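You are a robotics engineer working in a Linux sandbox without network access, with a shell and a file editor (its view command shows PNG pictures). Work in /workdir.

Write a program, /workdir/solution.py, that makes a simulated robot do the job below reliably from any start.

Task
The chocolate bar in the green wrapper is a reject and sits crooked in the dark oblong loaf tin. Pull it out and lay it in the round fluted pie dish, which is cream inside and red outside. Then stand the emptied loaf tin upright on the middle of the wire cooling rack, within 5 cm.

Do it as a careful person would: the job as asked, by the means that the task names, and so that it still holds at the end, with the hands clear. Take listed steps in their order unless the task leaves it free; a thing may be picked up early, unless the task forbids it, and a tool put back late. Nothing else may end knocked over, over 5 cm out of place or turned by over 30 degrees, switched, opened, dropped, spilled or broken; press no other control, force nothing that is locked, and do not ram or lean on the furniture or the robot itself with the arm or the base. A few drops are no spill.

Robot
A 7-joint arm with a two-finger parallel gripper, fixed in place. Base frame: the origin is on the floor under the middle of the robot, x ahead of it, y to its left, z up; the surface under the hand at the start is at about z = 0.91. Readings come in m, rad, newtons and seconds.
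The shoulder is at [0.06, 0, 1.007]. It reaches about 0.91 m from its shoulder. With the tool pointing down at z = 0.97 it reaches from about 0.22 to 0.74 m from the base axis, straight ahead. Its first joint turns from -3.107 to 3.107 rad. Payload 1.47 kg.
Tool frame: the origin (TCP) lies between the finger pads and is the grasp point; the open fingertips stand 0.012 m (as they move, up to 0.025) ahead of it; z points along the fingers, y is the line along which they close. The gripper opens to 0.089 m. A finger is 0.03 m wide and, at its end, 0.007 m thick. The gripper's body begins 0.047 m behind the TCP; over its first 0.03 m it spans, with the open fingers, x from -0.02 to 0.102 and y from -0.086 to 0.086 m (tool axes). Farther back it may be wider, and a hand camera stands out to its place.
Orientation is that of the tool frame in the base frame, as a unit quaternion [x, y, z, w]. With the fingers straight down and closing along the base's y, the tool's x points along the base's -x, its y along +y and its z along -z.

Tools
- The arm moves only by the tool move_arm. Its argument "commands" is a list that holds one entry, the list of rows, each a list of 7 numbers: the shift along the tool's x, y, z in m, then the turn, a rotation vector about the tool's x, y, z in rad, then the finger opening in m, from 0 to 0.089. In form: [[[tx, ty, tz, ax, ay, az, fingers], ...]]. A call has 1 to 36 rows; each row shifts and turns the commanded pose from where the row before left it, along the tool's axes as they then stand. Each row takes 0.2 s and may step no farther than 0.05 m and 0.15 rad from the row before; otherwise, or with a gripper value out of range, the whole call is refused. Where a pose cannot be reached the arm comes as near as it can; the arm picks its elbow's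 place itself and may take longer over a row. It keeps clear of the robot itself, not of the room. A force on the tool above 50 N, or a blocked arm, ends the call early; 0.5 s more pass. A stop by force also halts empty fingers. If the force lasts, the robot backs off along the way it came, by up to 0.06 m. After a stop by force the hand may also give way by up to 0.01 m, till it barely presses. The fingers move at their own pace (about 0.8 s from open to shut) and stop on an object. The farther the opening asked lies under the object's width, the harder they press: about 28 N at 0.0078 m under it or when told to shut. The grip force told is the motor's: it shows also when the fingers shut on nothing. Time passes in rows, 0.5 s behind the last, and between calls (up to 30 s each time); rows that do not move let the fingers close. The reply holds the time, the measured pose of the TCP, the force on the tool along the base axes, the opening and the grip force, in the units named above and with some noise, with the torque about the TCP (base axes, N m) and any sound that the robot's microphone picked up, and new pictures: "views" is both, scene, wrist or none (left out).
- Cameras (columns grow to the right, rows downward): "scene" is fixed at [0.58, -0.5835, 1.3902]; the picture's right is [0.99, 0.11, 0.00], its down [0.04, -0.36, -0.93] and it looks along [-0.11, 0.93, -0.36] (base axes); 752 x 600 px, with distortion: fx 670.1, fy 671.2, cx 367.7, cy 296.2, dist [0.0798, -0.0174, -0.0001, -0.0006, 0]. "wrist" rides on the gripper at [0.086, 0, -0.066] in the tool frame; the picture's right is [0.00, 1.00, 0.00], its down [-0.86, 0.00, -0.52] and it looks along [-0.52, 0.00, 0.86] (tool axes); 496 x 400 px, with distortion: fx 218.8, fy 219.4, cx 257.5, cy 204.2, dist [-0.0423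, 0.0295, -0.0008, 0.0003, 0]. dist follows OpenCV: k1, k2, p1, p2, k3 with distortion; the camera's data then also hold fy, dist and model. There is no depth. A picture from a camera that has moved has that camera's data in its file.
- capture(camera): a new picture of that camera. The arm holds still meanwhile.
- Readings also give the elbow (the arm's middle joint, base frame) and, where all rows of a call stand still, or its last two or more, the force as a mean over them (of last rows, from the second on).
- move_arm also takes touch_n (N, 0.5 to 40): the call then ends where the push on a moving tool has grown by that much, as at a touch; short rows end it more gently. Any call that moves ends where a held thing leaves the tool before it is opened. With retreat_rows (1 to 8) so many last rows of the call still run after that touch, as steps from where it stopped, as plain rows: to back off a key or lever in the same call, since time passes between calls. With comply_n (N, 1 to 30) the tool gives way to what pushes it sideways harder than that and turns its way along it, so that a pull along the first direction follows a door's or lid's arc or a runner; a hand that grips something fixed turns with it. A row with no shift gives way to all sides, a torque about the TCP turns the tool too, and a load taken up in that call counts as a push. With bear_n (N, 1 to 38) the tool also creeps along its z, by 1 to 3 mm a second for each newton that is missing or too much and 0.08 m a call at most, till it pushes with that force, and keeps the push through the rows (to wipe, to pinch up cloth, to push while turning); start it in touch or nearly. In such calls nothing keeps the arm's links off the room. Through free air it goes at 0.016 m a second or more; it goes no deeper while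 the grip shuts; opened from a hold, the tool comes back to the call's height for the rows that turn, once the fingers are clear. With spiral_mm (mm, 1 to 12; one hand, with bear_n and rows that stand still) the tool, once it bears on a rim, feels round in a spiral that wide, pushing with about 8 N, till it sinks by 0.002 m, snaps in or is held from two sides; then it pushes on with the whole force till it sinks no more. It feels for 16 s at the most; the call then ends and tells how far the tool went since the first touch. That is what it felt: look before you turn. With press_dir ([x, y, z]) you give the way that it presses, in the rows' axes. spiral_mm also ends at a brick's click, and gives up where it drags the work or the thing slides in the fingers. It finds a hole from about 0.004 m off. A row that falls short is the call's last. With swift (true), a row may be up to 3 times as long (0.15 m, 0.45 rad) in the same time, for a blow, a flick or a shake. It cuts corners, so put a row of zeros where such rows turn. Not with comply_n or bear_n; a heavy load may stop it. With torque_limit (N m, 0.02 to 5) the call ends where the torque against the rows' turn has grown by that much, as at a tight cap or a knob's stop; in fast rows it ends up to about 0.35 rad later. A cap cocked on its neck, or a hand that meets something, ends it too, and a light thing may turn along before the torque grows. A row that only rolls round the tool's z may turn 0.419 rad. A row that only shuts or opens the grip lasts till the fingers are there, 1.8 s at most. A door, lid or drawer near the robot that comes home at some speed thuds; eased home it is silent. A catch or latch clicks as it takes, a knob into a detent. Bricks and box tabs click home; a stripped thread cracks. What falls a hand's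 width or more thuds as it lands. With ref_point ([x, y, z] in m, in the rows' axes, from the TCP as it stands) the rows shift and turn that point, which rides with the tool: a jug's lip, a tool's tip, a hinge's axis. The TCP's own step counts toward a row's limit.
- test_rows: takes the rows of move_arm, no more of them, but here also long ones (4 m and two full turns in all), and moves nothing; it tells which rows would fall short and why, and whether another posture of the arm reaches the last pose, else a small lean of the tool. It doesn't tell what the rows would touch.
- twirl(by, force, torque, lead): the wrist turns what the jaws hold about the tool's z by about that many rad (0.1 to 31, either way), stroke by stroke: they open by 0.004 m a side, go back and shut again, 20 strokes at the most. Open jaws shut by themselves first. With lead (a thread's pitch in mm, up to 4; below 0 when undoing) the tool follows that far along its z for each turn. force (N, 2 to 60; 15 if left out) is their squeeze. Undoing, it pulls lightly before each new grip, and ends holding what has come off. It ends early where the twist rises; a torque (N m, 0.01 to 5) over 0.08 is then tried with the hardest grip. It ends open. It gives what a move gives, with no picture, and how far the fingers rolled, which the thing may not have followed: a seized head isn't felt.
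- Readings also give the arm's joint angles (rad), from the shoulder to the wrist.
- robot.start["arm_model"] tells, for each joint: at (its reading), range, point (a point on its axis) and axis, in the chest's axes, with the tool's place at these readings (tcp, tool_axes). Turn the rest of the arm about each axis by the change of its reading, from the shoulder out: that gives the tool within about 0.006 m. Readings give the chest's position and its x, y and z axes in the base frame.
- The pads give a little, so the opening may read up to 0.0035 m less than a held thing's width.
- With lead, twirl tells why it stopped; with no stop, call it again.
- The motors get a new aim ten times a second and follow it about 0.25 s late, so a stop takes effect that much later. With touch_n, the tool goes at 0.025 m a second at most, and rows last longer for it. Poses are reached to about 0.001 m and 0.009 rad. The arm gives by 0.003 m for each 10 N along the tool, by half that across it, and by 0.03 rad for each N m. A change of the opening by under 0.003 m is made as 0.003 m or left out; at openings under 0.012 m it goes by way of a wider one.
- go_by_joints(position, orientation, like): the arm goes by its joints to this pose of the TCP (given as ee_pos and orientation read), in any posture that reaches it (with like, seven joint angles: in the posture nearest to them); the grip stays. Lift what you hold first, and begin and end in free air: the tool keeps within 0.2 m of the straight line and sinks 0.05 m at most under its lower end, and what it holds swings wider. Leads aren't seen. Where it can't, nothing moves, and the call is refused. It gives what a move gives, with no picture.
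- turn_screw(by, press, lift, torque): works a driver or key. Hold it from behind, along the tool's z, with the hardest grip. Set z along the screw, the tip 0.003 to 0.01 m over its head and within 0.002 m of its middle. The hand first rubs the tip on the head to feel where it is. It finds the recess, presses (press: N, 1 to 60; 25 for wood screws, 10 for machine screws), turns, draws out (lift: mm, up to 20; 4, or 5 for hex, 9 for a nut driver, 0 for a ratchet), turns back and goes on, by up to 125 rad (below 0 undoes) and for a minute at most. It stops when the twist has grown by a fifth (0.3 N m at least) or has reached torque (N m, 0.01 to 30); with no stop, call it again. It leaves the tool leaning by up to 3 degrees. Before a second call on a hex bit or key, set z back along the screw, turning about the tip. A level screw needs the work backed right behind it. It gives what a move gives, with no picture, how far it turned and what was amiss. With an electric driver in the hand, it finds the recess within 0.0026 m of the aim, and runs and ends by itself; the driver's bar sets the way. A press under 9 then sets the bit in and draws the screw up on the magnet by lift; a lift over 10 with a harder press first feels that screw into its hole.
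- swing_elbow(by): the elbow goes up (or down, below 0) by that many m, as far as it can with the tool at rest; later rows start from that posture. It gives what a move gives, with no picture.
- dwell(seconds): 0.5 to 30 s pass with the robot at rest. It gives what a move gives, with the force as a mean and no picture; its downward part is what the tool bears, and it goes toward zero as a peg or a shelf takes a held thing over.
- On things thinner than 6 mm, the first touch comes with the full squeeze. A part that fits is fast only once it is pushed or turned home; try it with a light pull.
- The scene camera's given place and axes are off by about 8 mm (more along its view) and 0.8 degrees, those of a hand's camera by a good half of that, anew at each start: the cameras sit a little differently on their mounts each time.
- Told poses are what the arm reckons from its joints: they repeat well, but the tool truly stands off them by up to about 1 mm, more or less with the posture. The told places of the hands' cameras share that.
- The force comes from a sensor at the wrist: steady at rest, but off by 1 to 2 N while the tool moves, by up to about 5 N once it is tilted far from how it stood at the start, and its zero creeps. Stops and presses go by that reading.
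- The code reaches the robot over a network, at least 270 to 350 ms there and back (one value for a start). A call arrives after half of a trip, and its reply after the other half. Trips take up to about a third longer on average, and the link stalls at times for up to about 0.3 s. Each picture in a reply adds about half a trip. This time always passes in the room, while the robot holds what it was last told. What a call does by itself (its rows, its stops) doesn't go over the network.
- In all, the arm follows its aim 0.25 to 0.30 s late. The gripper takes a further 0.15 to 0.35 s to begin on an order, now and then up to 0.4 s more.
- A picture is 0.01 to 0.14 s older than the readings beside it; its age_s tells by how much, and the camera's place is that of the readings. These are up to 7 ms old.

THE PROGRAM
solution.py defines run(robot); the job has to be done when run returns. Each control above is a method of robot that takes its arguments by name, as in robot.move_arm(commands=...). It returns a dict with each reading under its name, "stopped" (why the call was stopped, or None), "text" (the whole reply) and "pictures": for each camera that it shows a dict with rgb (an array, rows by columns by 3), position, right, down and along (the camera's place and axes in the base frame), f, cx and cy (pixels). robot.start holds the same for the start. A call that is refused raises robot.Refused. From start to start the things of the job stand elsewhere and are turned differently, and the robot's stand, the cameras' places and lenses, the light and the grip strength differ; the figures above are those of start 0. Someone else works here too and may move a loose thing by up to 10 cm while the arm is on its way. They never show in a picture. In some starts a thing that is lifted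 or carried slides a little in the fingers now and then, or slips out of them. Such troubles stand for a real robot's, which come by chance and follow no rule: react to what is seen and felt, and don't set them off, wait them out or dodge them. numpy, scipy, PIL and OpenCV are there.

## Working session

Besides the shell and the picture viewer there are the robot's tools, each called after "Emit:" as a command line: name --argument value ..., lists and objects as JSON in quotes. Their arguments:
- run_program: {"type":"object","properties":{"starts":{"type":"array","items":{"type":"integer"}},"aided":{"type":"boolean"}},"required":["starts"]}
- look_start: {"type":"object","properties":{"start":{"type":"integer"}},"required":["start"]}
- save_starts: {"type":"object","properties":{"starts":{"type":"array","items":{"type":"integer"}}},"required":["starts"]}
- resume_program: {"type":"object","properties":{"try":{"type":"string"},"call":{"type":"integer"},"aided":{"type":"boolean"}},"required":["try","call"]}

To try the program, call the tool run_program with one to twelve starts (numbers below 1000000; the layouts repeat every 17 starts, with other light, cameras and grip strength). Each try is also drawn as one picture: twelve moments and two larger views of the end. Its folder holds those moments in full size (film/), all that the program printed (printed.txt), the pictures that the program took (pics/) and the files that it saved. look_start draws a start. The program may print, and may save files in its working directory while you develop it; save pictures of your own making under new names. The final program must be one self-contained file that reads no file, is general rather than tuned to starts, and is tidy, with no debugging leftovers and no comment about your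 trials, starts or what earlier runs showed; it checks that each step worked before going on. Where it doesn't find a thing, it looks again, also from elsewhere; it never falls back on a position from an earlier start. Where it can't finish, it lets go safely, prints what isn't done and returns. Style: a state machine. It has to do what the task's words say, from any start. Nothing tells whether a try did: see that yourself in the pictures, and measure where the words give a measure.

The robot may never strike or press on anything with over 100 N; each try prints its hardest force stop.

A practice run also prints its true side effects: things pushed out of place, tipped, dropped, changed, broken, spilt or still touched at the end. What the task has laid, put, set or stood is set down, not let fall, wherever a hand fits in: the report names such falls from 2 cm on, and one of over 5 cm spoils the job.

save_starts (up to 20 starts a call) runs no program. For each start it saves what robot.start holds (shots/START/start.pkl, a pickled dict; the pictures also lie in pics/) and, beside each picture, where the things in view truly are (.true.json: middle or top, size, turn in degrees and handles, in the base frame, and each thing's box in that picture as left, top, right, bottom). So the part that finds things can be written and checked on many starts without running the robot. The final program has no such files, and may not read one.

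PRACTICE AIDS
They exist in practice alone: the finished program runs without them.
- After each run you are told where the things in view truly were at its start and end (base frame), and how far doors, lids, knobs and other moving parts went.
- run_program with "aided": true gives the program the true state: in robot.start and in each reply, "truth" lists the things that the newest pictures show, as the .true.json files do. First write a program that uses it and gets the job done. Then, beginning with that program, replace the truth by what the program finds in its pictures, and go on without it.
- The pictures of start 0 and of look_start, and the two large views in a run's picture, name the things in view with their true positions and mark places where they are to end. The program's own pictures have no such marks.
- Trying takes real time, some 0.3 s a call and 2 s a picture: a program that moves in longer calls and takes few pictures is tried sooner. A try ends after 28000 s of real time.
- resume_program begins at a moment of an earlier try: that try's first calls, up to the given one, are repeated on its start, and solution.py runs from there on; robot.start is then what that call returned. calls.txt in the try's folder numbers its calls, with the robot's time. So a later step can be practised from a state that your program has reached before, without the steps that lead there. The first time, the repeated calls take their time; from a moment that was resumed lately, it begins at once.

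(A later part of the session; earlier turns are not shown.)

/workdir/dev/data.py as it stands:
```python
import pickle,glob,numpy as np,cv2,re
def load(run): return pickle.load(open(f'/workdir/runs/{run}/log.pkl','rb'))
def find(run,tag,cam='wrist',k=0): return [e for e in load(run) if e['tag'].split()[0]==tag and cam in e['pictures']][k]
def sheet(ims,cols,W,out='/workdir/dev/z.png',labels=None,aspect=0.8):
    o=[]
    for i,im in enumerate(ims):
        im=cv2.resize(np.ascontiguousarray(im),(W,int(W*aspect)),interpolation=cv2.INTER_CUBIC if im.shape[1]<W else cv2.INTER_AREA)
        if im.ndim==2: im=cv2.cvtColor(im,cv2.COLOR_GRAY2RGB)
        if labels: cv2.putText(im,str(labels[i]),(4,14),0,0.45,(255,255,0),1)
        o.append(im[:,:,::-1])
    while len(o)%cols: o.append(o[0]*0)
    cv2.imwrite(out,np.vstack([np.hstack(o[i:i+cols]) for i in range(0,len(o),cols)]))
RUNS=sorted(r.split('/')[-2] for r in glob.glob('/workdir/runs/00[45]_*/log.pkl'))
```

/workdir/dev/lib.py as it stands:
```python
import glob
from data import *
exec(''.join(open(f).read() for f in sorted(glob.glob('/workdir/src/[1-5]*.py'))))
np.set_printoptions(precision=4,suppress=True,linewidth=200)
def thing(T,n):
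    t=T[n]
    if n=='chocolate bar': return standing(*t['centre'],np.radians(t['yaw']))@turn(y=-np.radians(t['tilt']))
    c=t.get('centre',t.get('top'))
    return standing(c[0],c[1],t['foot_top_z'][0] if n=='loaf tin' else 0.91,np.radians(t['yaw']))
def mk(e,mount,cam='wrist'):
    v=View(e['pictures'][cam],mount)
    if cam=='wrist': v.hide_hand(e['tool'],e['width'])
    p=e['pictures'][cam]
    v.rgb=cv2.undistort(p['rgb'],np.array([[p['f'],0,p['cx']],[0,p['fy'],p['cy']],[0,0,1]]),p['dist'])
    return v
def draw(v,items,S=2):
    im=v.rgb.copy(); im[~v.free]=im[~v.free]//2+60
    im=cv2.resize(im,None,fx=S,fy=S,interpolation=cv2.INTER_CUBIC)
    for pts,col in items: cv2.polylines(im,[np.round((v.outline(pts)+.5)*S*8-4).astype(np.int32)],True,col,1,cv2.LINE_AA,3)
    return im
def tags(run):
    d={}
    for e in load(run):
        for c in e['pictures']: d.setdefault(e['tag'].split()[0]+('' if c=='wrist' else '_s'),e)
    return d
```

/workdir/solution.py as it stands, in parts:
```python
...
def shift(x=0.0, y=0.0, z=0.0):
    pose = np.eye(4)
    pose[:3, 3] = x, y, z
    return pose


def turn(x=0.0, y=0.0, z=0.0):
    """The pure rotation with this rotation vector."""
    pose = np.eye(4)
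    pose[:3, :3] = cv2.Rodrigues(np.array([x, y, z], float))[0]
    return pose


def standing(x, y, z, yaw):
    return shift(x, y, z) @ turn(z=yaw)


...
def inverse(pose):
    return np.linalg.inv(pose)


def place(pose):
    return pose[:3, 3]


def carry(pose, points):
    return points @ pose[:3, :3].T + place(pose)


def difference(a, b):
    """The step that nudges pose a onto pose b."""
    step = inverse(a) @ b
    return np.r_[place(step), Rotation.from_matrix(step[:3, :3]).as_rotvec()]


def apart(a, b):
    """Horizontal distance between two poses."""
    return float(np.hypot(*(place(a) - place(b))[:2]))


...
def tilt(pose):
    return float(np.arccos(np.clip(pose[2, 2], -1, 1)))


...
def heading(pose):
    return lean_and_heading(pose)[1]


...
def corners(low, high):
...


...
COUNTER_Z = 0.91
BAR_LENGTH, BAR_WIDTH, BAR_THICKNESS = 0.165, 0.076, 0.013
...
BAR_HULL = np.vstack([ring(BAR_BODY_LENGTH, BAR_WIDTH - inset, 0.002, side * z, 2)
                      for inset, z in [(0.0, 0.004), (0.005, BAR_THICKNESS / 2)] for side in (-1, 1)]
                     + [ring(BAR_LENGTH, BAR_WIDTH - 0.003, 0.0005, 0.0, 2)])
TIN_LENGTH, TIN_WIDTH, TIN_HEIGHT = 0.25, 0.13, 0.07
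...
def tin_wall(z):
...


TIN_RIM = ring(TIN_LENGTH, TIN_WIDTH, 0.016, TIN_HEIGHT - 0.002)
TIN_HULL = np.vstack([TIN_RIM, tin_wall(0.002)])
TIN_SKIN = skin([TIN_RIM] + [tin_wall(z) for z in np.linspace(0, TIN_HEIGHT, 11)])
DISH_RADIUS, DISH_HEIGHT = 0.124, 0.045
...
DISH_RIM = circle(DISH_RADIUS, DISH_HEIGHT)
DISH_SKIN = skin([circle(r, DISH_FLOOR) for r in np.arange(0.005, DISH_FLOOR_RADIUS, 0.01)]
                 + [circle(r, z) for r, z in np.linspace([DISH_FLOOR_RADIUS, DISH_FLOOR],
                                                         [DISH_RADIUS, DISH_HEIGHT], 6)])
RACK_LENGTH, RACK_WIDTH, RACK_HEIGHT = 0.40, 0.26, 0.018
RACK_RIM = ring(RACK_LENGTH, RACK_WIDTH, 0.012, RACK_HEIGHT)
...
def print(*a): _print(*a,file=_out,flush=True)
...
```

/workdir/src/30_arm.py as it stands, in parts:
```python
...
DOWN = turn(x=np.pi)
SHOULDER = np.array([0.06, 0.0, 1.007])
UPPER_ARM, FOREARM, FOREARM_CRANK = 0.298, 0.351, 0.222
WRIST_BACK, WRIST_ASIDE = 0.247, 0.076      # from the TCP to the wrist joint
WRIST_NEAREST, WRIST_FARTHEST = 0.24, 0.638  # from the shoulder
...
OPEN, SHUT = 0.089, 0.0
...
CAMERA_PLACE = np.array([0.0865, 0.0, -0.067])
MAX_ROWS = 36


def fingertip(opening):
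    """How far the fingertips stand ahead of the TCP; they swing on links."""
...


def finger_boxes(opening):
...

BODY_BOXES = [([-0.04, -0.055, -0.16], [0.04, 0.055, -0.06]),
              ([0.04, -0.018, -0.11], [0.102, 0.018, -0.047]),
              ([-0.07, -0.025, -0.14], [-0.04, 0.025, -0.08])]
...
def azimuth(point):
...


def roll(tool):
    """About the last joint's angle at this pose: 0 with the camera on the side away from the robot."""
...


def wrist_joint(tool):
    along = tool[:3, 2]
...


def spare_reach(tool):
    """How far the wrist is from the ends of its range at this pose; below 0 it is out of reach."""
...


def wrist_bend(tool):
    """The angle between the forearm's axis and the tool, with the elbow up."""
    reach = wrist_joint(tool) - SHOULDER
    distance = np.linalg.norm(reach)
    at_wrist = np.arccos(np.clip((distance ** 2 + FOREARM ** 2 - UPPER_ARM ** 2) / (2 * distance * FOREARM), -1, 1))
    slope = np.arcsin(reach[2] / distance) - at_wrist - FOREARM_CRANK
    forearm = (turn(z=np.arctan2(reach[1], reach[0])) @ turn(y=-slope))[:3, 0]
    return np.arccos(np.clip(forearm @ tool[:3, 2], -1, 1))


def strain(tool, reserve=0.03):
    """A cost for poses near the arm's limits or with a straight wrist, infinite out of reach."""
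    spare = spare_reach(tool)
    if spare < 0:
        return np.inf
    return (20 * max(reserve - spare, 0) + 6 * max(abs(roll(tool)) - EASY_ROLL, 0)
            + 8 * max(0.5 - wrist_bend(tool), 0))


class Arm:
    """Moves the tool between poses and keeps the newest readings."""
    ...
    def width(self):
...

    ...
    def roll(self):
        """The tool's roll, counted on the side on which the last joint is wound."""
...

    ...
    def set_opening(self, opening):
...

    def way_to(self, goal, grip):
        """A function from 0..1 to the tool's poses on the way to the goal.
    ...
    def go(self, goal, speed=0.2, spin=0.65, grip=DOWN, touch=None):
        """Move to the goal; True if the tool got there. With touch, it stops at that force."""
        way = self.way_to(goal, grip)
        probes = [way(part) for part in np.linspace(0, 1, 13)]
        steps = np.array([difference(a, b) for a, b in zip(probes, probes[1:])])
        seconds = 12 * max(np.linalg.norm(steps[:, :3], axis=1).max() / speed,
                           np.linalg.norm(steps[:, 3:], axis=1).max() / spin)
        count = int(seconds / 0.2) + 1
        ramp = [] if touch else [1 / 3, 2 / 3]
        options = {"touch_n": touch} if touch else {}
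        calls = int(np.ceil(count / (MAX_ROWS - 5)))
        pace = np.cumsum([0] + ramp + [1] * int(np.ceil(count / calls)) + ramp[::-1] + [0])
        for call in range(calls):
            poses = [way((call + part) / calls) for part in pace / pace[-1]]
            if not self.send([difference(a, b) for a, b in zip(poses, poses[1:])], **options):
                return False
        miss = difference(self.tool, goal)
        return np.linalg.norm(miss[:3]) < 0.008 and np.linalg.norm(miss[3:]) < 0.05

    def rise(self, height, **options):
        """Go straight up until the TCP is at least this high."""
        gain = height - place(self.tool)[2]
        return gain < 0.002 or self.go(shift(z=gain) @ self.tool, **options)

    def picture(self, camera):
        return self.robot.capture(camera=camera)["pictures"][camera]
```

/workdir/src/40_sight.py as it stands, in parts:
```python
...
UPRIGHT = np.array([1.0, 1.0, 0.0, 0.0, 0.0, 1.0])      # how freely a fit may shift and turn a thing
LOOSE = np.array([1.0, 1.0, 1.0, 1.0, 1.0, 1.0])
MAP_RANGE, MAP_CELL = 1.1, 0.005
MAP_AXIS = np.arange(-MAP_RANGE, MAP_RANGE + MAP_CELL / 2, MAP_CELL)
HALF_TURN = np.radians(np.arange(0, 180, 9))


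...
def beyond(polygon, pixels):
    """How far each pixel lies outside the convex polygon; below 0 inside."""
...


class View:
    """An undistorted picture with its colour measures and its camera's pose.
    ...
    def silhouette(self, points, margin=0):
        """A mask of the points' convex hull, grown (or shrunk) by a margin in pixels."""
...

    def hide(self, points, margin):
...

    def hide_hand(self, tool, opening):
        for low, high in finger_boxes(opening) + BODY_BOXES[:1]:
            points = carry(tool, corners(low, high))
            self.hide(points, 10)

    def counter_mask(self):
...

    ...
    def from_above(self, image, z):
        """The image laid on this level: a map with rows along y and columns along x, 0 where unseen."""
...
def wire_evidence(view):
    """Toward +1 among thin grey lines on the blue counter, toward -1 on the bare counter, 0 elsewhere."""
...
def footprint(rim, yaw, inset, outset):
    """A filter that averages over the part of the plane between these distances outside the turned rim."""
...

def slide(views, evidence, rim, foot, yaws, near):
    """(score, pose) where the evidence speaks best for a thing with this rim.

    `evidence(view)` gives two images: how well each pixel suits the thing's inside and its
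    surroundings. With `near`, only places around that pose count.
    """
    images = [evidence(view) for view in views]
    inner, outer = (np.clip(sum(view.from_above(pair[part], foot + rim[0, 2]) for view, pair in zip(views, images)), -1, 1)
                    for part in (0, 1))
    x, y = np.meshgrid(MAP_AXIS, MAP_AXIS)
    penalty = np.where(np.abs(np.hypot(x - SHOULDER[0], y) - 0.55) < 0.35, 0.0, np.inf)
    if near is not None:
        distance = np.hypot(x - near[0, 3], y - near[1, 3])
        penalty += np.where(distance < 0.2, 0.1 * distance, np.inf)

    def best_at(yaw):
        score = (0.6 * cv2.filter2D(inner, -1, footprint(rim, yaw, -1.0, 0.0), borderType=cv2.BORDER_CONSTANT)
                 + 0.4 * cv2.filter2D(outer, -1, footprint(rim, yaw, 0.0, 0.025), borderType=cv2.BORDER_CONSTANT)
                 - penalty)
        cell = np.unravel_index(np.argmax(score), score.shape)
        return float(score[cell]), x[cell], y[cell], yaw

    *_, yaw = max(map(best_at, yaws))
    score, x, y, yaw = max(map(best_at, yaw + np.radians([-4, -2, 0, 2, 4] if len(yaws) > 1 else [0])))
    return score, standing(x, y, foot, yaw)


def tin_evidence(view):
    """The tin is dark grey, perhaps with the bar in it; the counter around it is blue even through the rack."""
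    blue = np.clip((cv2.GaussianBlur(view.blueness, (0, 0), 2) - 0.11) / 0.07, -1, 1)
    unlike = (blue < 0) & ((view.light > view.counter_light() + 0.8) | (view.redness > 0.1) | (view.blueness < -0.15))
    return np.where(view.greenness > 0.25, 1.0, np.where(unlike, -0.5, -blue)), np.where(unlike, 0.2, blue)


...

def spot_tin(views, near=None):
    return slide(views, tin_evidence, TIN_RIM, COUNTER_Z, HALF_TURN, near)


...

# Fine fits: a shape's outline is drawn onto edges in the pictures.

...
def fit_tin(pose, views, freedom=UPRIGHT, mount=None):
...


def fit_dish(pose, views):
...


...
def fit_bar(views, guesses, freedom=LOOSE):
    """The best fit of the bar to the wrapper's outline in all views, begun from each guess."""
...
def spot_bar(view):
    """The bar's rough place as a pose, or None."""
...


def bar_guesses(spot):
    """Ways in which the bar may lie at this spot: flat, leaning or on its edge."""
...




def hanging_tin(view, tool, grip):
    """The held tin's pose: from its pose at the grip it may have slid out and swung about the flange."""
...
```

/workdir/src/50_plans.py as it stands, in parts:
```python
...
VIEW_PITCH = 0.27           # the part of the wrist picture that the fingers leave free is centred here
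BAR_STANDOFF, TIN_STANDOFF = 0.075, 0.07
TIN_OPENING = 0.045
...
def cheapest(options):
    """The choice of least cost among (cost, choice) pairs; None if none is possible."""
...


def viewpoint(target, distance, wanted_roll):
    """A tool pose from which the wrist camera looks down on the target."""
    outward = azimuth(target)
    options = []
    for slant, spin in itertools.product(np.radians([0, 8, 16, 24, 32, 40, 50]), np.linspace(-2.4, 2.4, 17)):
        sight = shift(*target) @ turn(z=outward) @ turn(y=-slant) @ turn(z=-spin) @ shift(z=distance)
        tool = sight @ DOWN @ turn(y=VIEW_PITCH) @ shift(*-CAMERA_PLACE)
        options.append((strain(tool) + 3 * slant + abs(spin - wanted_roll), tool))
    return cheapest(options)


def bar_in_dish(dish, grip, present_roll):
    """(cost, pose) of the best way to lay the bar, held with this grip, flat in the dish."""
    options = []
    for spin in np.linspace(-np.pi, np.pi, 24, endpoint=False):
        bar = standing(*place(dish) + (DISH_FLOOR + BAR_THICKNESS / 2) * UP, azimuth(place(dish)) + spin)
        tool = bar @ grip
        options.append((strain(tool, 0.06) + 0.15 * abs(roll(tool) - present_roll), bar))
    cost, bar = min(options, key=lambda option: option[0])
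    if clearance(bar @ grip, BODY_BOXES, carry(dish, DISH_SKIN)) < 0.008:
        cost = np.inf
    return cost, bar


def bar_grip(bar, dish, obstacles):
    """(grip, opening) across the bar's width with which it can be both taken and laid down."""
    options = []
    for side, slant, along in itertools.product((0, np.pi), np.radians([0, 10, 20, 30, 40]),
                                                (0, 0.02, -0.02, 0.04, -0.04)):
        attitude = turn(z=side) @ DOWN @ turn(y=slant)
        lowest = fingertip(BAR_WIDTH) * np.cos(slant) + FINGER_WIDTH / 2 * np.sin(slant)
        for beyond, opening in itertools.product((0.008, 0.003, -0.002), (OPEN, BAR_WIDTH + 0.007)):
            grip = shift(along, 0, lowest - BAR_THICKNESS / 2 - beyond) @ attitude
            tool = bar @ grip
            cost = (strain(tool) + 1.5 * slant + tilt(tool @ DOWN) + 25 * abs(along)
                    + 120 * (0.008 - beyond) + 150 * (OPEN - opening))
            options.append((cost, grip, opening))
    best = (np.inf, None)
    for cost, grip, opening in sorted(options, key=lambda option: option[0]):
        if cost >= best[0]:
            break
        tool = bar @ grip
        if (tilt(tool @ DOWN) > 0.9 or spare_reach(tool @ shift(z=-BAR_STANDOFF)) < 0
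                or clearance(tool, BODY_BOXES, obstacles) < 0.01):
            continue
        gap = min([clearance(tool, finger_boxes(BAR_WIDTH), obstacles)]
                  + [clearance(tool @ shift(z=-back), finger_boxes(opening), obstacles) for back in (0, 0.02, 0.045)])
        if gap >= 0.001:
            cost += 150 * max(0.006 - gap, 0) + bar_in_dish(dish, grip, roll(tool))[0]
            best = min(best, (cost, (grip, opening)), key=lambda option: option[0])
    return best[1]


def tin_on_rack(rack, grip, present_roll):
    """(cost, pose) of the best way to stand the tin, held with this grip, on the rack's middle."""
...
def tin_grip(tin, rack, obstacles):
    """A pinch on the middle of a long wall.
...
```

```bash
cd /workdir && for s in 19 21 24 32; do grep -E "^(tinat|shut|tinlift|overrack|touch|barat|barlift|overdish)" runs/005_start$s/out.txt | sed -E 's/j \[[^]]*\]//' | cut -c1-130; echo; done; cd dev; cat > t2.py <<'E'
from lib import *
ims=[]
D=tags('005_start18')
for t in ['start_s','bar','barhover']:
    ims.append(D[t]['pictures']['scene' if t.endswith('_s') else 'wrist']['rgb'])
sheet(ims,3,600)
E
python3 t2.py
```

```text
barat t 31.1  roll 0.25 F [0.2, 0.1, 0.7] w 0.0887 None
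barlift t 37.1  roll 0.25 F [-0.2, 0.1, -1.0] w 0.076 None
overdish t 41.9  roll 1.00 F [-0.1, 0.2, 0.0] w 0.076 None
touch [0.0006 0.     0.0087]
tinat t 80.2  roll 1.89 F [-0.2, 0.5, 0.9] w 0.045 None
shut 0.0099 [-0.6, -0.1, 0.8]
tinlift t 86.1  roll 1.89 F [-0.6, 0.3, -3.1] w 0.0099 None
overrack t 92.8  roll 1.07 F [-0.3, 0.5, -2.8] w 0.0099 None
touch [ 0.0003 -0.0005  0.004 ] [-0.9, 0.4, -0.8] stopped in row 17: the force on the tool changed by as much as was asked; the co

barat t 30.9  roll 1.80 F [-0.1, 0.0, -0.2] w 0.0889 None
barlift t 36.9  roll 1.80 F [-0.2, -0.1, -1.5] w 0.0757 None
overdish t 42.9  roll 1.83 F [0.0, -0.1, -1.0] w 0.0757 None
touch [-0.0002 -0.0005  0.0085]
tinat t 97.8  roll -0.51 F [0.0, -0.2, 0.0] w 0.0449 None
shut 0.0101 [0.5, -0.3, -0.1]
tinlift t 103.6  roll -0.52 F [-0.3, -0.2, -4.1] w 0.0101 None
overrack t 109.1  roll 0.66 F [-0.6, -0.1, -4.5] w 0.0101 None
touch [ 0.0002 -0.      0.0143] [-1.0, -0.6, -1.4] stopped in row 13: the force on the tool changed by as much as was asked; the c

barat t 31.0  roll 2.09 F [-0.3, -1.1, 0.3] w 0.0888 None
barlift t 37.6  roll 2.09 F [0.0, -0.9, -1.1] w 0.0756 None
overdish t 42.2  roll 2.10 F [0.1, 0.1, -1.7] w 0.0756 None
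touch [0.0001 0.0002 0.0088]
tinat t 98.3  roll -0.02 F [0.1, 0.0, -1.0] w 0.0448 None
shut 0.01 [-0.1, -1.0, -0.7]
tinlift t 104.3  roll -0.02 F [0.6, 0.3, -4.5] w 0.01 None
overrack t 111.3  roll 1.26 F [1.1, -0.9, -4.1] w 0.01 None
touch [ 0.0004 -0.0006  0.0075] [0.6, -0.8, -2.6] stopped in row 15: the force on the tool changed by as much as was asked; the co

barat t 30.8  roll 1.97 F [-0.2, 0.8, -0.4] w 0.089 None
barlift t 37.6  roll 1.97 F [0.0, 0.6, -1.6] w 0.0755 None
overdish t 42.5  roll 2.10 F [0.0, 0.0, -1.2] w 0.0755 None
touch [0.0005 0.0003 0.0088]
tinat t 83.5  roll 0.44 F [-0.1, 0.3, -0.2] w 0.0445 None
shut 0.0109 [-0.1, 0.3, -0.2]
tinlift t 90.5  roll 0.44 F [0.6, -0.1, -2.8] w 0.0099 None
overrack t 95.6  roll -0.12 F [-2.2, 3.1, 2.3] w 0.0099 None
touch [0.0005 0.0004 0.01  ] [0.3, 1.5, -1.8] stopped in row 13: the force on the tool changed by as much as was asked; the comman
```

View /workdir/dev/z.png

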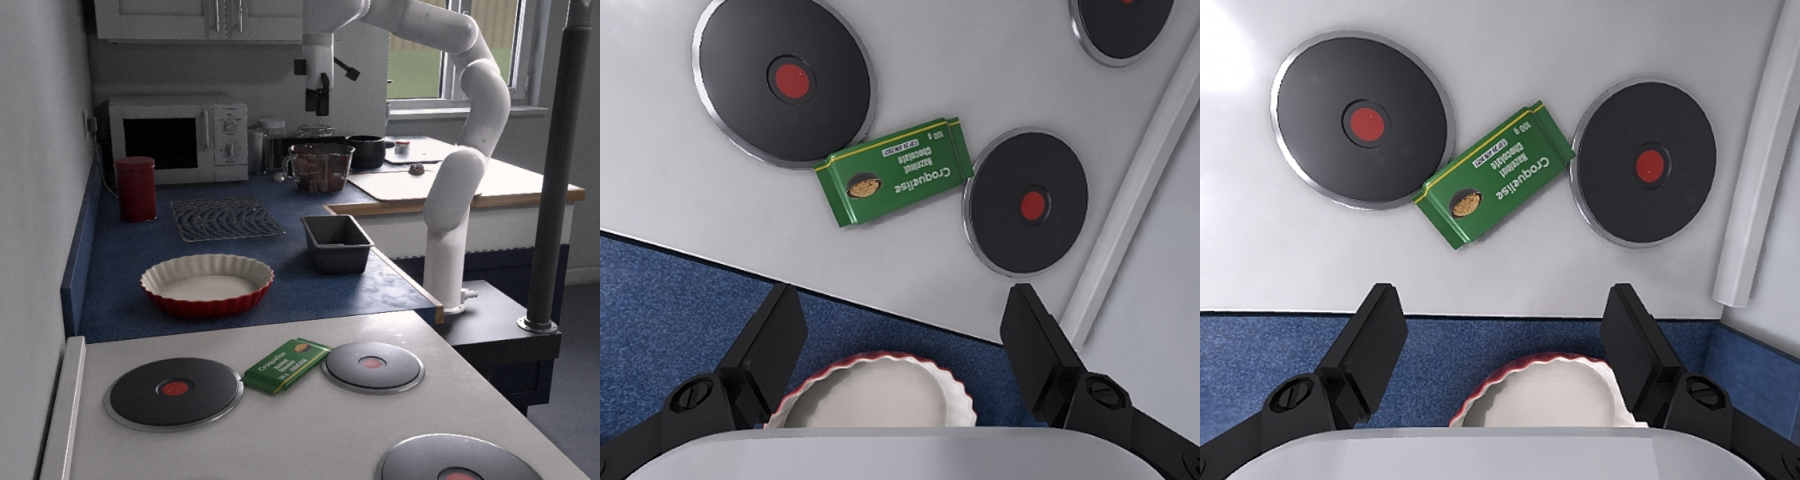

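```bash
cd /workdir && python3 - <<'E'
s=open('src/30_arm.py').read()
s=s.replace('''BODY_BOXES = [([-0.04, -0.055, -0.16], [0.04, 0.055, -0.06]),
''','''PALM_BOX = ([-0.02, -0.05, -0.07], [0.04, 0.05, -0.047])
BODY_BOXES = [PALM_BOX, ([-0.04, -0.055, -0.16], [0.04, 0.055, -0.06]),
''')
a=s.index('def wrist_bend'); b=s.index('def strain')
s=s[:a]+'''def opposite_angle(side, first, second):
    """The angle that faces `side` in a triangle."""
    return np.arccos(np.clip((first ** 2 + second ** 2 - side ** 2) / (2 * first * second), -1, 1))


def posture(tool):
    """About the joint angles at this pose with the elbow up; the sixth is the wrist's bend."""
    reach = wrist_joint(tool) - SHOULDER
    distance, bearing = np.linalg.norm(reach), np.arctan2(reach[1], reach[0])
    upper_slope = np.arcsin(reach[2] / distance) + opposite_angle(FOREARM, UPPER_ARM, distance)
    elbow = np.pi - opposite_angle(distance, UPPER_ARM, FOREARM) + FOREARM_CRANK
    forearm = (turn(z=bearing) @ turn(y=elbow - upper_slope))[:3, 0]
    bend = np.arccos(np.clip(forearm @ tool[:3, 2], -1, 1))
    return [bearing, np.pi / 2 - UPPER_CRANK - upper_slope, 0.0, elbow + UPPER_CRANK, 0.0, bend, roll(tool)]


'''+s[b:]
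s=s.replace("wrist_bend(tool)","posture(tool)[5]")
s=s.replace("UPPER_ARM, FOREARM, FOREARM_CRANK = 0.298, 0.351, 0.222\n","UPPER_ARM, FOREARM = 0.298, 0.351\nUPPER_CRANK, FOREARM_CRANK = 0.178, 0.222    # between each link's line and its roll axis\n")
s=s.replace("MAX_ROWS = 36\n","MAX_ROWS = 36\nFREE_AIR_Z = 1.12                            # from here up the empty hand clears the things of the job\n")
s=s.replace('''    def picture(self, camera):''','''    def travel(self, goal):
        """Take the empty hand to the goal through the free air, keeping the elbow up."""
        self.rise(FREE_AIR_Z)
        above = shift(z=max(FREE_AIR_Z - place(goal)[2], 0)) @ goal
        try:
            self.reply = self.robot.go_by_joints(position=place(above).tolist(),
                                                 orientation=Rotation.from_matrix(above[:3, :3]).as_quat().tolist(),
                                                 like=[float(angle) for angle in posture(above)])
        except self.robot.Refused:
            self.go(above)
        return self.is_at(goal) or self.go(goal)

    def load(self):
        """The downward force on the resting tool."""
        self.reply = self.robot.dwell(seconds=0.8)
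        return -self.reply["ft_force"][2]

    def picture(self, camera):''')
s=s.replace('''        miss = difference(self.tool, goal)
        return np.linalg.norm(miss[:3]) < 0.008 and np.linalg.norm(miss[3:]) < 0.05
''','''        return self.is_at(goal)

    def is_at(self, goal):
        miss = difference(self.tool, goal)
        return np.linalg.norm(miss[:3]) < 0.008 and np.linalg.norm(miss[3:]) < 0.05
''')
s=s.replace('''    def rise(self, height, **options):
        """Go straight up until the TCP is at least this high."""
        gain = height - place(self.tool)[2]
        return gain < 0.002 or self.go(shift(z=gain) @ self.tool, **options)
''','''    def rise(self, height):
        """Go straight up until the TCP is at least this high."""
        gain = height - place(self.tool)[2]
        if gain > 0.002:
            self.go(shift(z=gain) @ self.tool)
''')
open('src/30_arm.py','w').write(s)

s=open('src/40_sight.py').read()
s=s.replace('''        for low, high in finger_boxes(opening) + BODY_BOXES[:1]:
            points = carry(tool, corners(low, high))
            self.hide(points, 10)
''','''        for low, high in finger_boxes(opening) + [PALM_BOX]:
            self.hide(carry(tool, corners(low, high)), 10)

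    def share(self, mask, points):
        """How much of the visible part of the points' silhouette the mask covers."""
        inside = self.silhouette(points, -6) & self.free
        return (mask & inside).sum() / max(inside.sum(), 1)
''')
a=s.index('def slide('); b=s.index('def tin_evidence')
s=s[:a]+'''def search(kind, views, near=None, ruled_out=()):
    """(score, rough pose) where the views speak best for a thing of this kind; with `near`, around that pose."""
    foot = COUNTER_Z if near is None else place(near)[2]
    inner, outer = np.clip(sum(np.array([view.from_above(image, foot + kind.rim[0, 2]) for image in kind.evidence(view)])
                               for view in views), -1, 1)
    x, y = np.meshgrid(MAP_AXIS, MAP_AXIS)
    penalty = np.where(np.abs(np.hypot(x - SHOULDER[0], y) - 0.55) < 0.35, 0.0, np.inf)
    for pose in ruled_out:
        penalty[np.hypot(x - pose[0, 3], y - pose[1, 3]) < 0.08] = np.inf
    if near is not None:
        distance = np.hypot(x - near[0, 3], y - near[1, 3])
        penalty += np.where(distance < 0.2, 0.1 * distance, np.inf)

    def best_at(yaw):
        score = (cv2.filter2D(inner, -1, footprint(kind.rim, yaw, -1.0, 0.0), borderType=cv2.BORDER_CONSTANT)
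                 + cv2.filter2D(outer, -1, footprint(kind.rim, yaw, 0.0, 0.025), borderType=cv2.BORDER_CONSTANT)
                 ) / 2 - penalty
        cell = np.unravel_index(np.argmax(score), score.shape)
        return float(score[cell]), x[cell], y[cell], yaw

    yaws = [0.0]
    if kind.oblong:
        yaws = max(map(best_at, np.radians(np.arange(0, 180, 9))))[3] + np.radians([-4, -2, 0, 2, 4])
    score, best_x, best_y, yaw = max(map(best_at, yaws))
    return score, standing(best_x, best_y, foot, yaw)


'''+s[b:]
a=s.index('def spot_tin'); b=s.index('# Fine fits')
s=s[:a]+'''# `evidence(view)` gives two images: how well each pixel suits the thing's inside, and its surroundings.
Kind = namedtuple("Kind", "name rim oblong evidence least_score distance")
TIN = Kind("loaf tin", TIN_RIM, True, tin_evidence, 0.35, 0.30)
DISH = Kind("pie dish", DISH_RIM, False, dish_evidence, 0.25, 0.35)
RACK = Kind("cooling rack", RACK_RIM, True, rack_evidence, 0.2, 0.40)


'''+s[b:]
s=s.replace("HALF_TURN = np.radians(np.arange(0, 180, 9))\n","")
open('src/40_sight.py','w').write(s)

s=open('src/50_plans.py').read()
a=s.index('def viewpoint'); b=s.index('def bar_in_dish')
s=s[:a]+'''def sighting(target, distance, slant, spin):
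    """The tool's pose when the wrist camera looks at the target from above, slanting away from the robot."""
    sight = shift(*target) @ turn(z=azimuth(target)) @ turn(y=-slant) @ turn(z=-spin) @ shift(z=distance)
    return sight @ DOWN @ turn(y=VIEW_PITCH) @ shift(*-CAMERA_PLACE)


def viewpoint(target, distance, wanted_roll):
    """The most nearly plumb view of the target that the arm takes with ease."""
    options = []
    for slant, spin in itertools.product(np.radians([0, 8, 16, 24, 32, 40, 50]), np.linspace(-2.4, 2.4, 17)):
        tool = sighting(target, distance, slant, spin)
        options.append((strain(tool) + 3 * slant + abs(spin - wanted_roll), tool))
    return cheapest(options)


def lookout(bearing, side):
    """A high pose near the robot from which the wrist camera overlooks the counter in this direction."""
    target = np.r_[SHOULDER[:2] + 0.52 * np.array([np.cos(bearing), np.sin(bearing)]), COUNTER_Z]
    return sighting(target, 0.46, 0.35, side * np.pi / 2)


'''+s[b:]
s=s.replace("cost = (strain(tool) + 1.5 * slant","cost = (strain(tool) + strain(shift(z=0.05) @ tool, 0.0) + 1.5 * slant")
open('src/50_plans.py','w').write(s)
E
cat > src/60_eyes.py <<'E'


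# ---------------------------------------------------------------------------------------------
# Finding things with the wrist camera
# ---------------------------------------------------------------------------------------------

SURVEYS = np.radians([-45, 0, 45]), np.radians([-80, -50, -20, 20, 50, 80])
BAR_DISTANCE = 0.26


class Eyes:
    """Takes the camera to things and remembers where they were last seen."""

    def __init__(self, arm):
        self.arm = arm
        self.home = azimuth(place(arm.tool))
        self.mount = np.zeros(6)
        self.poses = {}
        self.rack_located = False
        self.bar = None
        self.bar_views = []

    def __getitem__(self, kind):
        return self.poses[kind.name]

    def __setitem__(self, kind, pose):
        self.poses[kind.name] = pose

    def view(self):
        view = View(self.arm.picture("wrist"), self.mount)
        view.hide_hand(self.arm.tool, self.arm.width)
        return view

    def look(self, target, distance, wanted_roll=None):
        point = np.r_[place(target)[:2], COUNTER_Z + 0.04]
        goal = viewpoint(point, distance, self.arm.roll if wanted_roll is None else wanted_roll)
        if goal is not None:
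            self.arm.travel(goal)
        return self.view()

    def survey(self, bearings):
        views, side = [], 1 if self.arm.roll > 0 else -1
        for bearing in bearings:
            self.arm.travel(lookout(self.home + bearing, side))
            views.append(self.view())
        return views

    def recognise(self, kind, view):
        """The thing's pose if this view shows it near its last place, else None."""
        score, pose = search(kind, [view], self[kind])
        if score < kind.least_score:
            return None
        if kind is RACK:
            return pose
        fit = fit_dish(pose, [view]) if kind is DISH else self.fit_resting_tin(pose, view)
        return fit.pose if fit.support > 0.45 else None

    def fit_resting_tin(self, rough, view):
        """Fit the tin as it stands on the counter, on the rack, or aslant on the rack's edge."""
        pose = standing(*place(rough)[:2], COUNTER_Z, heading(rough))
        if self.rack_located:
            rim = carry(self[RACK], RACK_RIM)[:, :2]
            if beyond(rim, place(pose)[None, :2])[0] < 0:
                return fit_tin(shift(z=RACK_HEIGHT) @ pose, [view])
            if beyond(rim, carry(pose, tin_wall(0))[:, :2]).min() < 0:
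                return fit_tin(shift(z=RACK_HEIGHT / 2) @ pose, [view], LOOSE)
        return fit_tin(pose, [view])

    def close_in(self, kind):
        """Look at the thing's last place, and again until it is in the middle of the view."""
        for _ in range(3):
            aim = self[kind]
            view = self.look(aim, kind.distance)
            pose = self.recognise(kind, view)
            self[kind] = search(kind, [view], aim)[1] if pose is None else pose
            if apart(self[kind], aim) < 0.05:
                break
        return pose is not None

    def find(self, kind):
        """Locate the tin, the dish or the rack; where it isn't, search the whole counter."""
        ruled_out = []
        while not self.close_in(kind):
            if len(ruled_out) == 3:
                return False
            self[kind] = search(kind, self.survey(SURVEYS[1]), ruled_out=ruled_out)[1]
            ruled_out.append(self[kind])
        self.rack_located |= kind is RACK
        return True

    def calibrate(self, rolls):
        """Fit the wrist camera's mount together with the tin, seen with the hand rolled several ways."""
        views = [self.look(self[TIN], TIN.distance, wanted_roll) for wanted_roll in rolls]
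        fit = fit_tin(fit_tin(self[TIN], views, mount=self.mount).pose, views, mount=self.mount)
        if fit.support < 0.45:
            self.mount[:] = 0
            return False
        self[TIN] = fit.pose
        return True

    def bar_clues(self):
        """Places where the bar may be, from ever wider searches."""
        yield self.bar
        yield spot_bar(View(self.arm.picture("scene"), np.zeros(6)))
        for bearings in SURVEYS:
            yield from map(spot_bar, self.survey(bearings))

    def find_bar(self):
        """Locate the bar from two viewpoints, side by side."""
        for clue in self.bar_clues():
            spot = None if clue is None else spot_bar(self.look(clue, BAR_DISTANCE))
            if spot is None:
                continue
            views = [self.view() if apart(spot, clue) < 0.05 else self.look(spot, BAR_DISTANCE)]
            self.arm.go(min((self.arm.tool @ shift(y=step) for step in (-0.07, 0.07)), key=lambda tool: -spare_reach(tool)))
            views.append(self.view())
            fit = fit_bar(views, bar_guesses(spot))
            if fit is not None and fit.support > 0.5:
                self.bar, self.bar_views = fit.pose, views
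                return True
        return False
E
cat > src/70_job.py <<'E'


# ---------------------------------------------------------------------------------------------
# The job
# ---------------------------------------------------------------------------------------------

MAX_VISITS = 8              # to any one state
TIN_PINCH = 0.010           # the opening that the flange leaves
TIN_LIFT = 0.07
TIN_TOLERANCE = 0.025       # from the rack's middle


class State(enum.Enum):
    SURVEY = enum.auto()
    CALIBRATE = enum.auto()
    INSPECT_BAR = enum.auto()
    TAKE_BAR = enum.auto()
    CARRY_BAR = enum.auto()
    LAY_BAR = enum.auto()
    INSPECT_TIN = enum.auto()
    TAKE_TIN = enum.auto()
    CARRY_TIN = enum.auto()
    SET_TIN = enum.auto()
    GIVE_UP = enum.auto()
    DONE = enum.auto()


class Job:
    """The state machine: each state is the method of its name and returns the next state."""

    def __init__(self, robot):
        self.robot = robot
        self.arm = Arm(robot)
        self.eyes = Eyes(self.arm)
        self.visits = Counter()
        self.grip = None            # the tool's pose in the frame of what it holds
        self.held_width = None
        self.bar_done = self.tin_done = False

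    def run(self):
        state = State.SURVEY
        while state is not State.DONE:
            self.visits[state] += 1
            if self.visits[state] > MAX_VISITS:
                state = State.GIVE_UP
            try:
                state = getattr(self, state.name.lower())()
            except self.robot.Refused as refusal:
                print(f"The robot refused a call: {refusal}")
                state = State.DONE if state is State.GIVE_UP else State.GIVE_UP
        if not self.bar_done:
            print("Not done: the chocolate bar isn't known to lie in the pie dish.")
        if not self.tin_done:
            print("Not done: the loaf tin isn't known to stand on the middle of the rack.")
        if self.bar_done and self.tin_done:
            print("Done: the bar lies in the dish and the tin stands on the middle of the rack.")

    # Helpers

    @staticmethod
    def setback(what, state):
        print(what)
        return state

    def holds(self):
        return self.grip is not None and abs(self.arm.width - self.held_width) < 0.005

    def held_pose(self):
        return self.arm.tool @ inverse(self.grip)

    def close_on(self, pose, width):
        """Shut the fingers on the thing at this pose; True if they stop at its width."""
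        self.arm.set_opening(SHUT)
        self.grip, self.held_width = inverse(pose) @ self.arm.tool, width
        return self.holds()

    def withdraw(self, opening):
        """Open the fingers this far, back out along them and open them wide."""
        self.arm.set_opening(opening)
        self.grip = None
        self.arm.go(self.arm.tool @ shift(z=-0.09), speed=0.1)
        self.arm.set_opening(OPEN)

    def lower(self, force):
        """Let what is held straight down until something bears it."""
        drop = place(self.held_pose())[2] - COUNTER_Z + 0.01
        self.arm.go(shift(z=-drop) @ self.arm.tool, speed=0.015, touch=force)

    def lost_bar(self):
        self.eyes.bar = self.held_pose()
        self.withdraw(OPEN)
        return self.setback("The bar slipped out of the fingers; looking for it.", State.INSPECT_BAR)

    def lost_tin(self):
        self.eyes[TIN] = standing(*place(self.held_pose())[:2], COUNTER_Z, 0.0)
        self.withdraw(TIN_OPENING)
        return self.setback("The tin slipped out of the fingers; looking for it.", State.INSPECT_TIN)

    # States

    def survey(self):
        """Get a rough idea of where everything is."""
        self.arm.set_opening(OPEN)
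        views = self.eyes.survey(SURVEYS[0])
        for kind in (TIN, DISH, RACK):
            self.eyes[kind] = search(kind, views)[1]
        return State.CALIBRATE

    def calibrate(self):
        if not self.eyes.find(TIN):
            return self.setback("The loaf tin wasn't found.", State.GIVE_UP)
        rolls = (1 if self.arm.roll > 0 else -1) * np.array([1.8, 0.3, -1.2])
        if not self.eyes.calibrate(rolls):
            return self.setback("The views of the tin disagree; taking them again.", State.CALIBRATE)
        return State.INSPECT_BAR

    def inspect_bar(self):
        """See whether the bar lies in the dish, and otherwise where it is to be taken from."""
        eyes = self.eyes
        self.bar_done = False
        if not eyes.find(DISH):
            return self.setback("The pie dish wasn't found.", State.GIVE_UP)
        if not eyes.find_bar():
            return self.setback("The chocolate bar wasn't found.", State.GIVE_UP)
        self.bar_done = (apart(eyes.bar, eyes[DISH]) < 0.05 and tilt(eyes.bar) < 0.3
                         and place(eyes.bar)[2] < COUNTER_Z + DISH_HEIGHT)
        if self.bar_done:
            return State.DONE if self.tin_done else State.INSPECT_TIN
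        self.tin_done = False
        return State.TAKE_BAR if eyes.find(TIN) else self.setback("The loaf tin wasn't found.", State.GIVE_UP)

    def take_bar(self):
        arm, eyes = self.arm, self.eyes
        choice = bar_grip(eyes.bar, eyes[DISH], np.vstack([carry(eyes[TIN], TIN_SKIN), carry(eyes[DISH], DISH_SKIN)]))
        if choice is None:
            return self.setback("There is no room or reach to grip the bar.", State.INSPECT_BAR)
        grip, opening = choice
        arm.set_opening(opening)
        arm.travel(eyes.bar @ grip @ shift(z=-0.15))
        arm.go(eyes.bar @ grip @ shift(z=-BAR_STANDOFF))
        fit = fit_bar(eyes.bar_views + [eyes.view()], [eyes.bar])
        if fit is None or fit.support < 0.4 or apart(fit.pose, eyes.bar) > 0.008:
            self.withdraw(opening)
            return self.setback("The bar isn't where it was; looking again.", State.INSPECT_BAR)
        bar = eyes.bar = fit.pose
        arm.go(bar @ grip @ shift(z=-0.05), speed=0.08)
        if not (self.reach_round(bar, grip) and self.close_on(bar, BAR_WIDTH)):
            self.withdraw(opening)
            return self.setback("The fingers didn't get round the bar; looking again.", State.INSPECT_BAR)
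        return State.CARRY_BAR

    def reach_round(self, bar, grip):
        """Bring the open fingers down beside the bar; where it lies flat, feel for what it lies on."""
        arm, tool = self.arm, bar @ grip
        if place(bar)[2] > COUNTER_Z + 0.03:
            return arm.go(tool, touch=4)
        arm.go(tool @ shift(z=-0.015), touch=4)
        if not arm.reply["stopped"]:
            arm.go(tool @ shift(z=0.012), speed=0.008, touch=4)
        short = difference(arm.tool, tool)[2]
        if short > 0.002:
            return False
        if arm.reply["stopped"]:
            arm.go(arm.tool @ shift(z=fingertip(arm.width) - fingertip(BAR_WIDTH) - 0.001), speed=0.02)
        return True

    def carry_bar(self):
        """Lift the bar clear, bring it level over the dish and see that the dish is under it."""
        arm, eyes = self.arm, self.eyes
        bar, goal = self.held_pose(), bar_in_dish(eyes[DISH], self.grip, arm.roll)[1]
        past_tin = min(apart(eyes[TIN], shift(*point)) for point in np.linspace(place(bar), place(goal), 10)) < 0.25
        level = 0.025 + (place(eyes[TIN])[2] + TIN_HEIGHT if past_tin else COUNTER_Z + DISH_HEIGHT)
        arm.go(shift(z=max(level - carry(bar, BAR_HULL)[:, 2].min(), 0)) @ arm.tool, speed=0.06)
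        if not self.holds():
            return self.lost_bar()
        height = max(level - place(goal)[2] + BAR_THICKNESS, 0.12)
        arrived = arm.go(shift(z=height) @ goal @ self.grip, speed=0.12, spin=0.5, grip=self.grip)
        if not self.holds():
            return self.lost_bar()
        view = eyes.view()
        fit = fit_bar([view], [self.held_pose()], IN_HAND)
        if fit is not None and fit.support > 0.5 and tilt(fit.pose) > 0.25 and arrived:
            self.grip = inverse(fit.pose) @ arm.tool
            return self.setback("The bar has turned in the fingers; levelling it.", State.CARRY_BAR)
        view.hide(carry(self.held_pose(), BAR_HULL), 12)
        if fit_dish(eyes[DISH], [view]).support < 0.35 or view.share(view.counter_mask(), carry(eyes[DISH], DISH_RIM)) > 0.03:
            eyes[DISH] = fit_dish(search(DISH, [view], eyes[DISH])[1], [view]).pose
        if apart(self.held_pose(), eyes[DISH]) > 0.012:
            return self.setback("The dish isn't under the bar; following it.", State.CARRY_BAR)
        return State.LAY_BAR

    def lay_bar(self):
        arm, eyes = self.arm, self.eyes
        goal = bar_in_dish(eyes[DISH], self.grip, arm.roll)[1]
        arm.go(shift(z=0.06) @ goal @ self.grip, speed=0.08, grip=self.grip)
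        view = eyes.view()
        if self.holds() and view.share(view.counter_mask(), carry(eyes[DISH], DISH_RIM)) > 0.03:
            return self.setback("The dish has moved; looking again.", State.CARRY_BAR)
        if self.holds():
            self.lower(4)
        if not self.holds():
            return self.lost_bar()
        eyes.bar = self.held_pose()
        if place(eyes.bar)[2] - place(goal)[2] > 0.03:
            return self.setback("The bar met something above the dish's floor; looking again.", State.CARRY_BAR)
        self.withdraw(OPEN)
        return State.INSPECT_BAR

    def inspect_tin(self):
        """See whether the tin stands on the rack's middle; if so, the bar gets a last look."""
        eyes = self.eyes
        for kind in (RACK, TIN):
            if not eyes.find(kind):
                return self.setback(f"The {kind.name} wasn't found.", State.GIVE_UP)
        self.tin_done = apart(eyes[TIN], eyes[RACK]) < TIN_TOLERANCE
        return State.INSPECT_BAR if self.tin_done else State.TAKE_TIN

    def take_tin(self):
        arm, eyes, tin = self.arm, self.eyes, self.eyes[TIN]
        grip = tin_grip(tin, eyes[RACK], carry(eyes[DISH], DISH_SKIN))
        if grip is None:
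            return self.setback("There is no room or reach to grip the tin.", State.INSPECT_TIN)
        arm.set_opening(TIN_OPENING)
        arm.travel(tin @ grip @ shift(z=-0.16))
        arm.go(tin @ grip @ shift(z=-TIN_STANDOFF))
        seen = search(TIN, [eyes.view()], tin)[1]
        if apart(seen, tin) > 0.02 or abs(np.sin(heading(seen) - heading(tin))) > 0.15:
            eyes[TIN] = seen
            self.withdraw(TIN_OPENING)
            return self.setback("The tin isn't where it was; looking again.", State.INSPECT_TIN)
        arrived, view = arm.go(tin @ grip, touch=5), eyes.view()
        if not (arrived and view.share(view.counter_mask(), carry(tin, TIN_HULL)) < 0.05 and self.close_on(tin, TIN_PINCH)):
            self.withdraw(TIN_OPENING)
            return self.setback("The fingers didn't get round the tin's wall; looking again.", State.INSPECT_TIN)
        return State.CARRY_TIN

    def carry_tin(self):
        """Take the tin over the rack in short stages; if it sags or touches, to the nearer end of the way."""
        arm, eyes = self.arm, self.eyes
        height = max(COUNTER_Z + TIN_LIFT - place(self.held_pose())[2], 0.03)
        arm.go(shift(z=height) @ arm.tool, speed=0.05)
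        hanging = arm.load()
        goal = shift(z=TIN_LIFT - RACK_HEIGHT) @ tin_on_rack(eyes[RACK], self.grip, arm.roll)[1] @ self.grip
        way = arm.way_to(goal, self.grip)
        stages = int(max(apart(self.held_pose(), eyes[RACK]) / 0.05, abs(roll(goal) - arm.roll) / 0.4)) + 1
        for part in np.linspace(0, 1, stages + 1):
            arrived = part == 0 or arm.go(way(part), speed=0.1, spin=0.4, grip=self.grip)
            if not self.holds():
                return self.lost_tin()
            view = eyes.view()
            tin = hanging_tin(view, arm.tool, self.grip)
            if not arrived or tilt(tin) - tilt(self.held_pose()) > 0.2 or abs(arm.load() - hanging) > 1.0:
                if 0 < part < 1:
                    arm.go(shift(z=0.04) @ arm.tool, speed=0.05)
                    arm.go(shift(z=0.04) @ way(round(part)), speed=0.08, spin=0.4, grip=self.grip)
                return self.setback("The tin no longer hangs level and free; setting it down.", State.SET_TIN)
        view.hide(carry(tin, TIN_HULL), 10)
        if view.share(wire_evidence(view) < -0.5, carry(eyes[RACK], RACK_RIM)) > 0.2:
            eyes[RACK] = search(RACK, [view], eyes[RACK])[1]
            if apart(eyes[RACK], self.held_pose()) > TIN_TOLERANCE:
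                return self.setback("The rack isn't under the tin; following it.", State.CARRY_TIN)
        return State.SET_TIN

    def set_tin(self):
        if self.holds():
            self.lower(7)
        if not self.holds():
            return self.lost_tin()
        self.eyes[TIN] = self.held_pose()
        self.withdraw(TIN_OPENING)
        return State.INSPECT_TIN

    def give_up(self):
        """Set down whatever is held and take the hand clear."""
        if self.holds():
            self.lower(5)
        if self.grip is not None:
            self.withdraw(min(self.held_width + 0.035, OPEN))
        self.arm.rise(FREE_AIR_Z)
        return State.DONE


def run(robot):
    Job(robot).run()
E
sed -i 's|^LOOSE = np.array(\[1.0, 1.0, 1.0, 1.0, 1.0, 1.0\])|&\nIN_HAND = np.array([0.01, 0.0, 0.005, 0.0, 0.3, 0.0])|' src/40_sight.py
cat > dev/shim.py <<'E'


import pickle, time, traceback
np.set_printoptions(precision=4, suppress=True, linewidth=200)
_out = open('out.txt', 'w'); _log = []
def _p(*a): print(*a, file=_out, flush=True)
def _d(p): return '(%.4f %.4f %.4f h%.1f t%.1f)' % (*place(p), np.degrees(heading(p)), np.degrees(tilt(p)))
def _wrap(owner, name, show):
    f = owner[name] if isinstance(owner, dict) else getattr(owner, name)
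    def g(*a, **k):
        r = f(*a, **k); show(r, *a, **k); return r
    if isinstance(owner, dict): owner[name] = g
    else: setattr(owner, name, g)
G = globals()
_wrap(G, 'search', lambda r, k, v, *a, **kw: _p('   search', k.name, len(v), '%.2f' % r[0], _d(r[1])))
for _n in ('fit_tin', 'fit_dish', 'fit_bar'):
    _wrap(G, _n, lambda r, *a, _n=_n, **k: _p('   ', _n, None if r is None else '%.2f %s' % (r.support, _d(r.pose)), k.get('mount', '')))
_wrap(G, 'hanging_tin', lambda r, v, t, g: _p('    hanging', _d(r), 'nominal', _d(t @ inverse(g))))
_wrap(G, 'bar_grip', lambda r, *a: _p('    bar_grip', r and (difference(DOWN, r[0]), r[1])))
_wrap(View, 'share', lambda r, *a: _p('    share %.3f' % r))
_wrap(Arm, 'load', lambda r, *a: _p('    load %.2f' % r))
def _arm(a): r = a.reply; return 't%s j%s F%s w%s %s' % (r['clock'], np.round(r['joint angles'], 2), r['ft_force'], r['grip_width'], (r['stopped'] or '')[:60])
_wrap(Arm, 'go', lambda r, a, g, **k: _p('  go', bool(r), (difference(a.tool, g) * 1e3).round(0), k.get('touch', ''), _arm(a)))
_wrap(Arm, 'travel', lambda r, a, g: _p('  travel', bool(r), place(g), np.round(posture(g), 2), _arm(a)))
_wrap(Arm, 'set_opening', lambda r, a, o: _p('  open', o, a.width, a.reply['stopped']))
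def _pic(r, a, c): _log.append(dict(tag=_state[0], pictures={c: r}, tool=a.tool, width=a.width)); _p('  pic', len(_log) - 1, c)
_state = ['']
_wrap(Arm, 'picture', _pic)
for _s in State:
    if _s is not State.DONE:
        def _mk(f, n):
            def g(self): _state[0] = n; _p('==', n); return f(self)
            return g
        setattr(Job, _s.name.lower(), _mk(getattr(Job, _s.name.lower()), _s.name))
def run(robot):
    job = Job(robot)
    try: job.run()
    except Exception: _p(traceback.format_exc()); raise
    finally: pickle.dump(dict(log=_log, mount=job.eyes.mount), open('log2.pkl', 'wb'))
E
cat > dev/build.sh <<'E'
#!/bin/bash
cd /workdir; cat src/*.py $1 > solution.py; python3 -m py_compile solution.py && wc -l solution.py; rm -rf __pycache__
E
chmod +x dev/build.sh; dev/build.sh dev/shim.py; cd dev; python3 - <<'E'
from lib import *
for n in (0,35,3):
    d=pickle.load(open(f'/workdir/shots/{n}/start.pkl','rb')); t=shift(*d['ee_pos']); t[:3,:3]=Rotation.from_quat(d['orientation']).as_matrix()
    print(np.round(posture(t),2),d['joint angles'])
l=lookout(0.,1); print(place(l),np.round(posture(l),2),strain(l),wrist_joint(l))
E
```

```text
1254 solution.py
[ 0.82 -0.22  0.    1.76  0.    1.61 -2.33] [0.794, -0.223, 0.017, 1.758, 0.003, 1.609, -2.33]
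[ 0.23 -0.35  0.    1.62  0.    1.86 -2.91] [1.182, -0.466, -0.599, 1.611, -0.272, 1.909, -2.601]
[ 1.44 -0.4   0.    1.88  0.    1.66 -1.7 ] [1.438, -0.4, 0.003, 1.88, 0.002, 1.662, -1.696]
[0.4523 0.0655 1.2598] [ 0.44 -0.33  0.    1.65  0.    1.62  2.02] 0 [0.2999 0.1125 1.4631]
```

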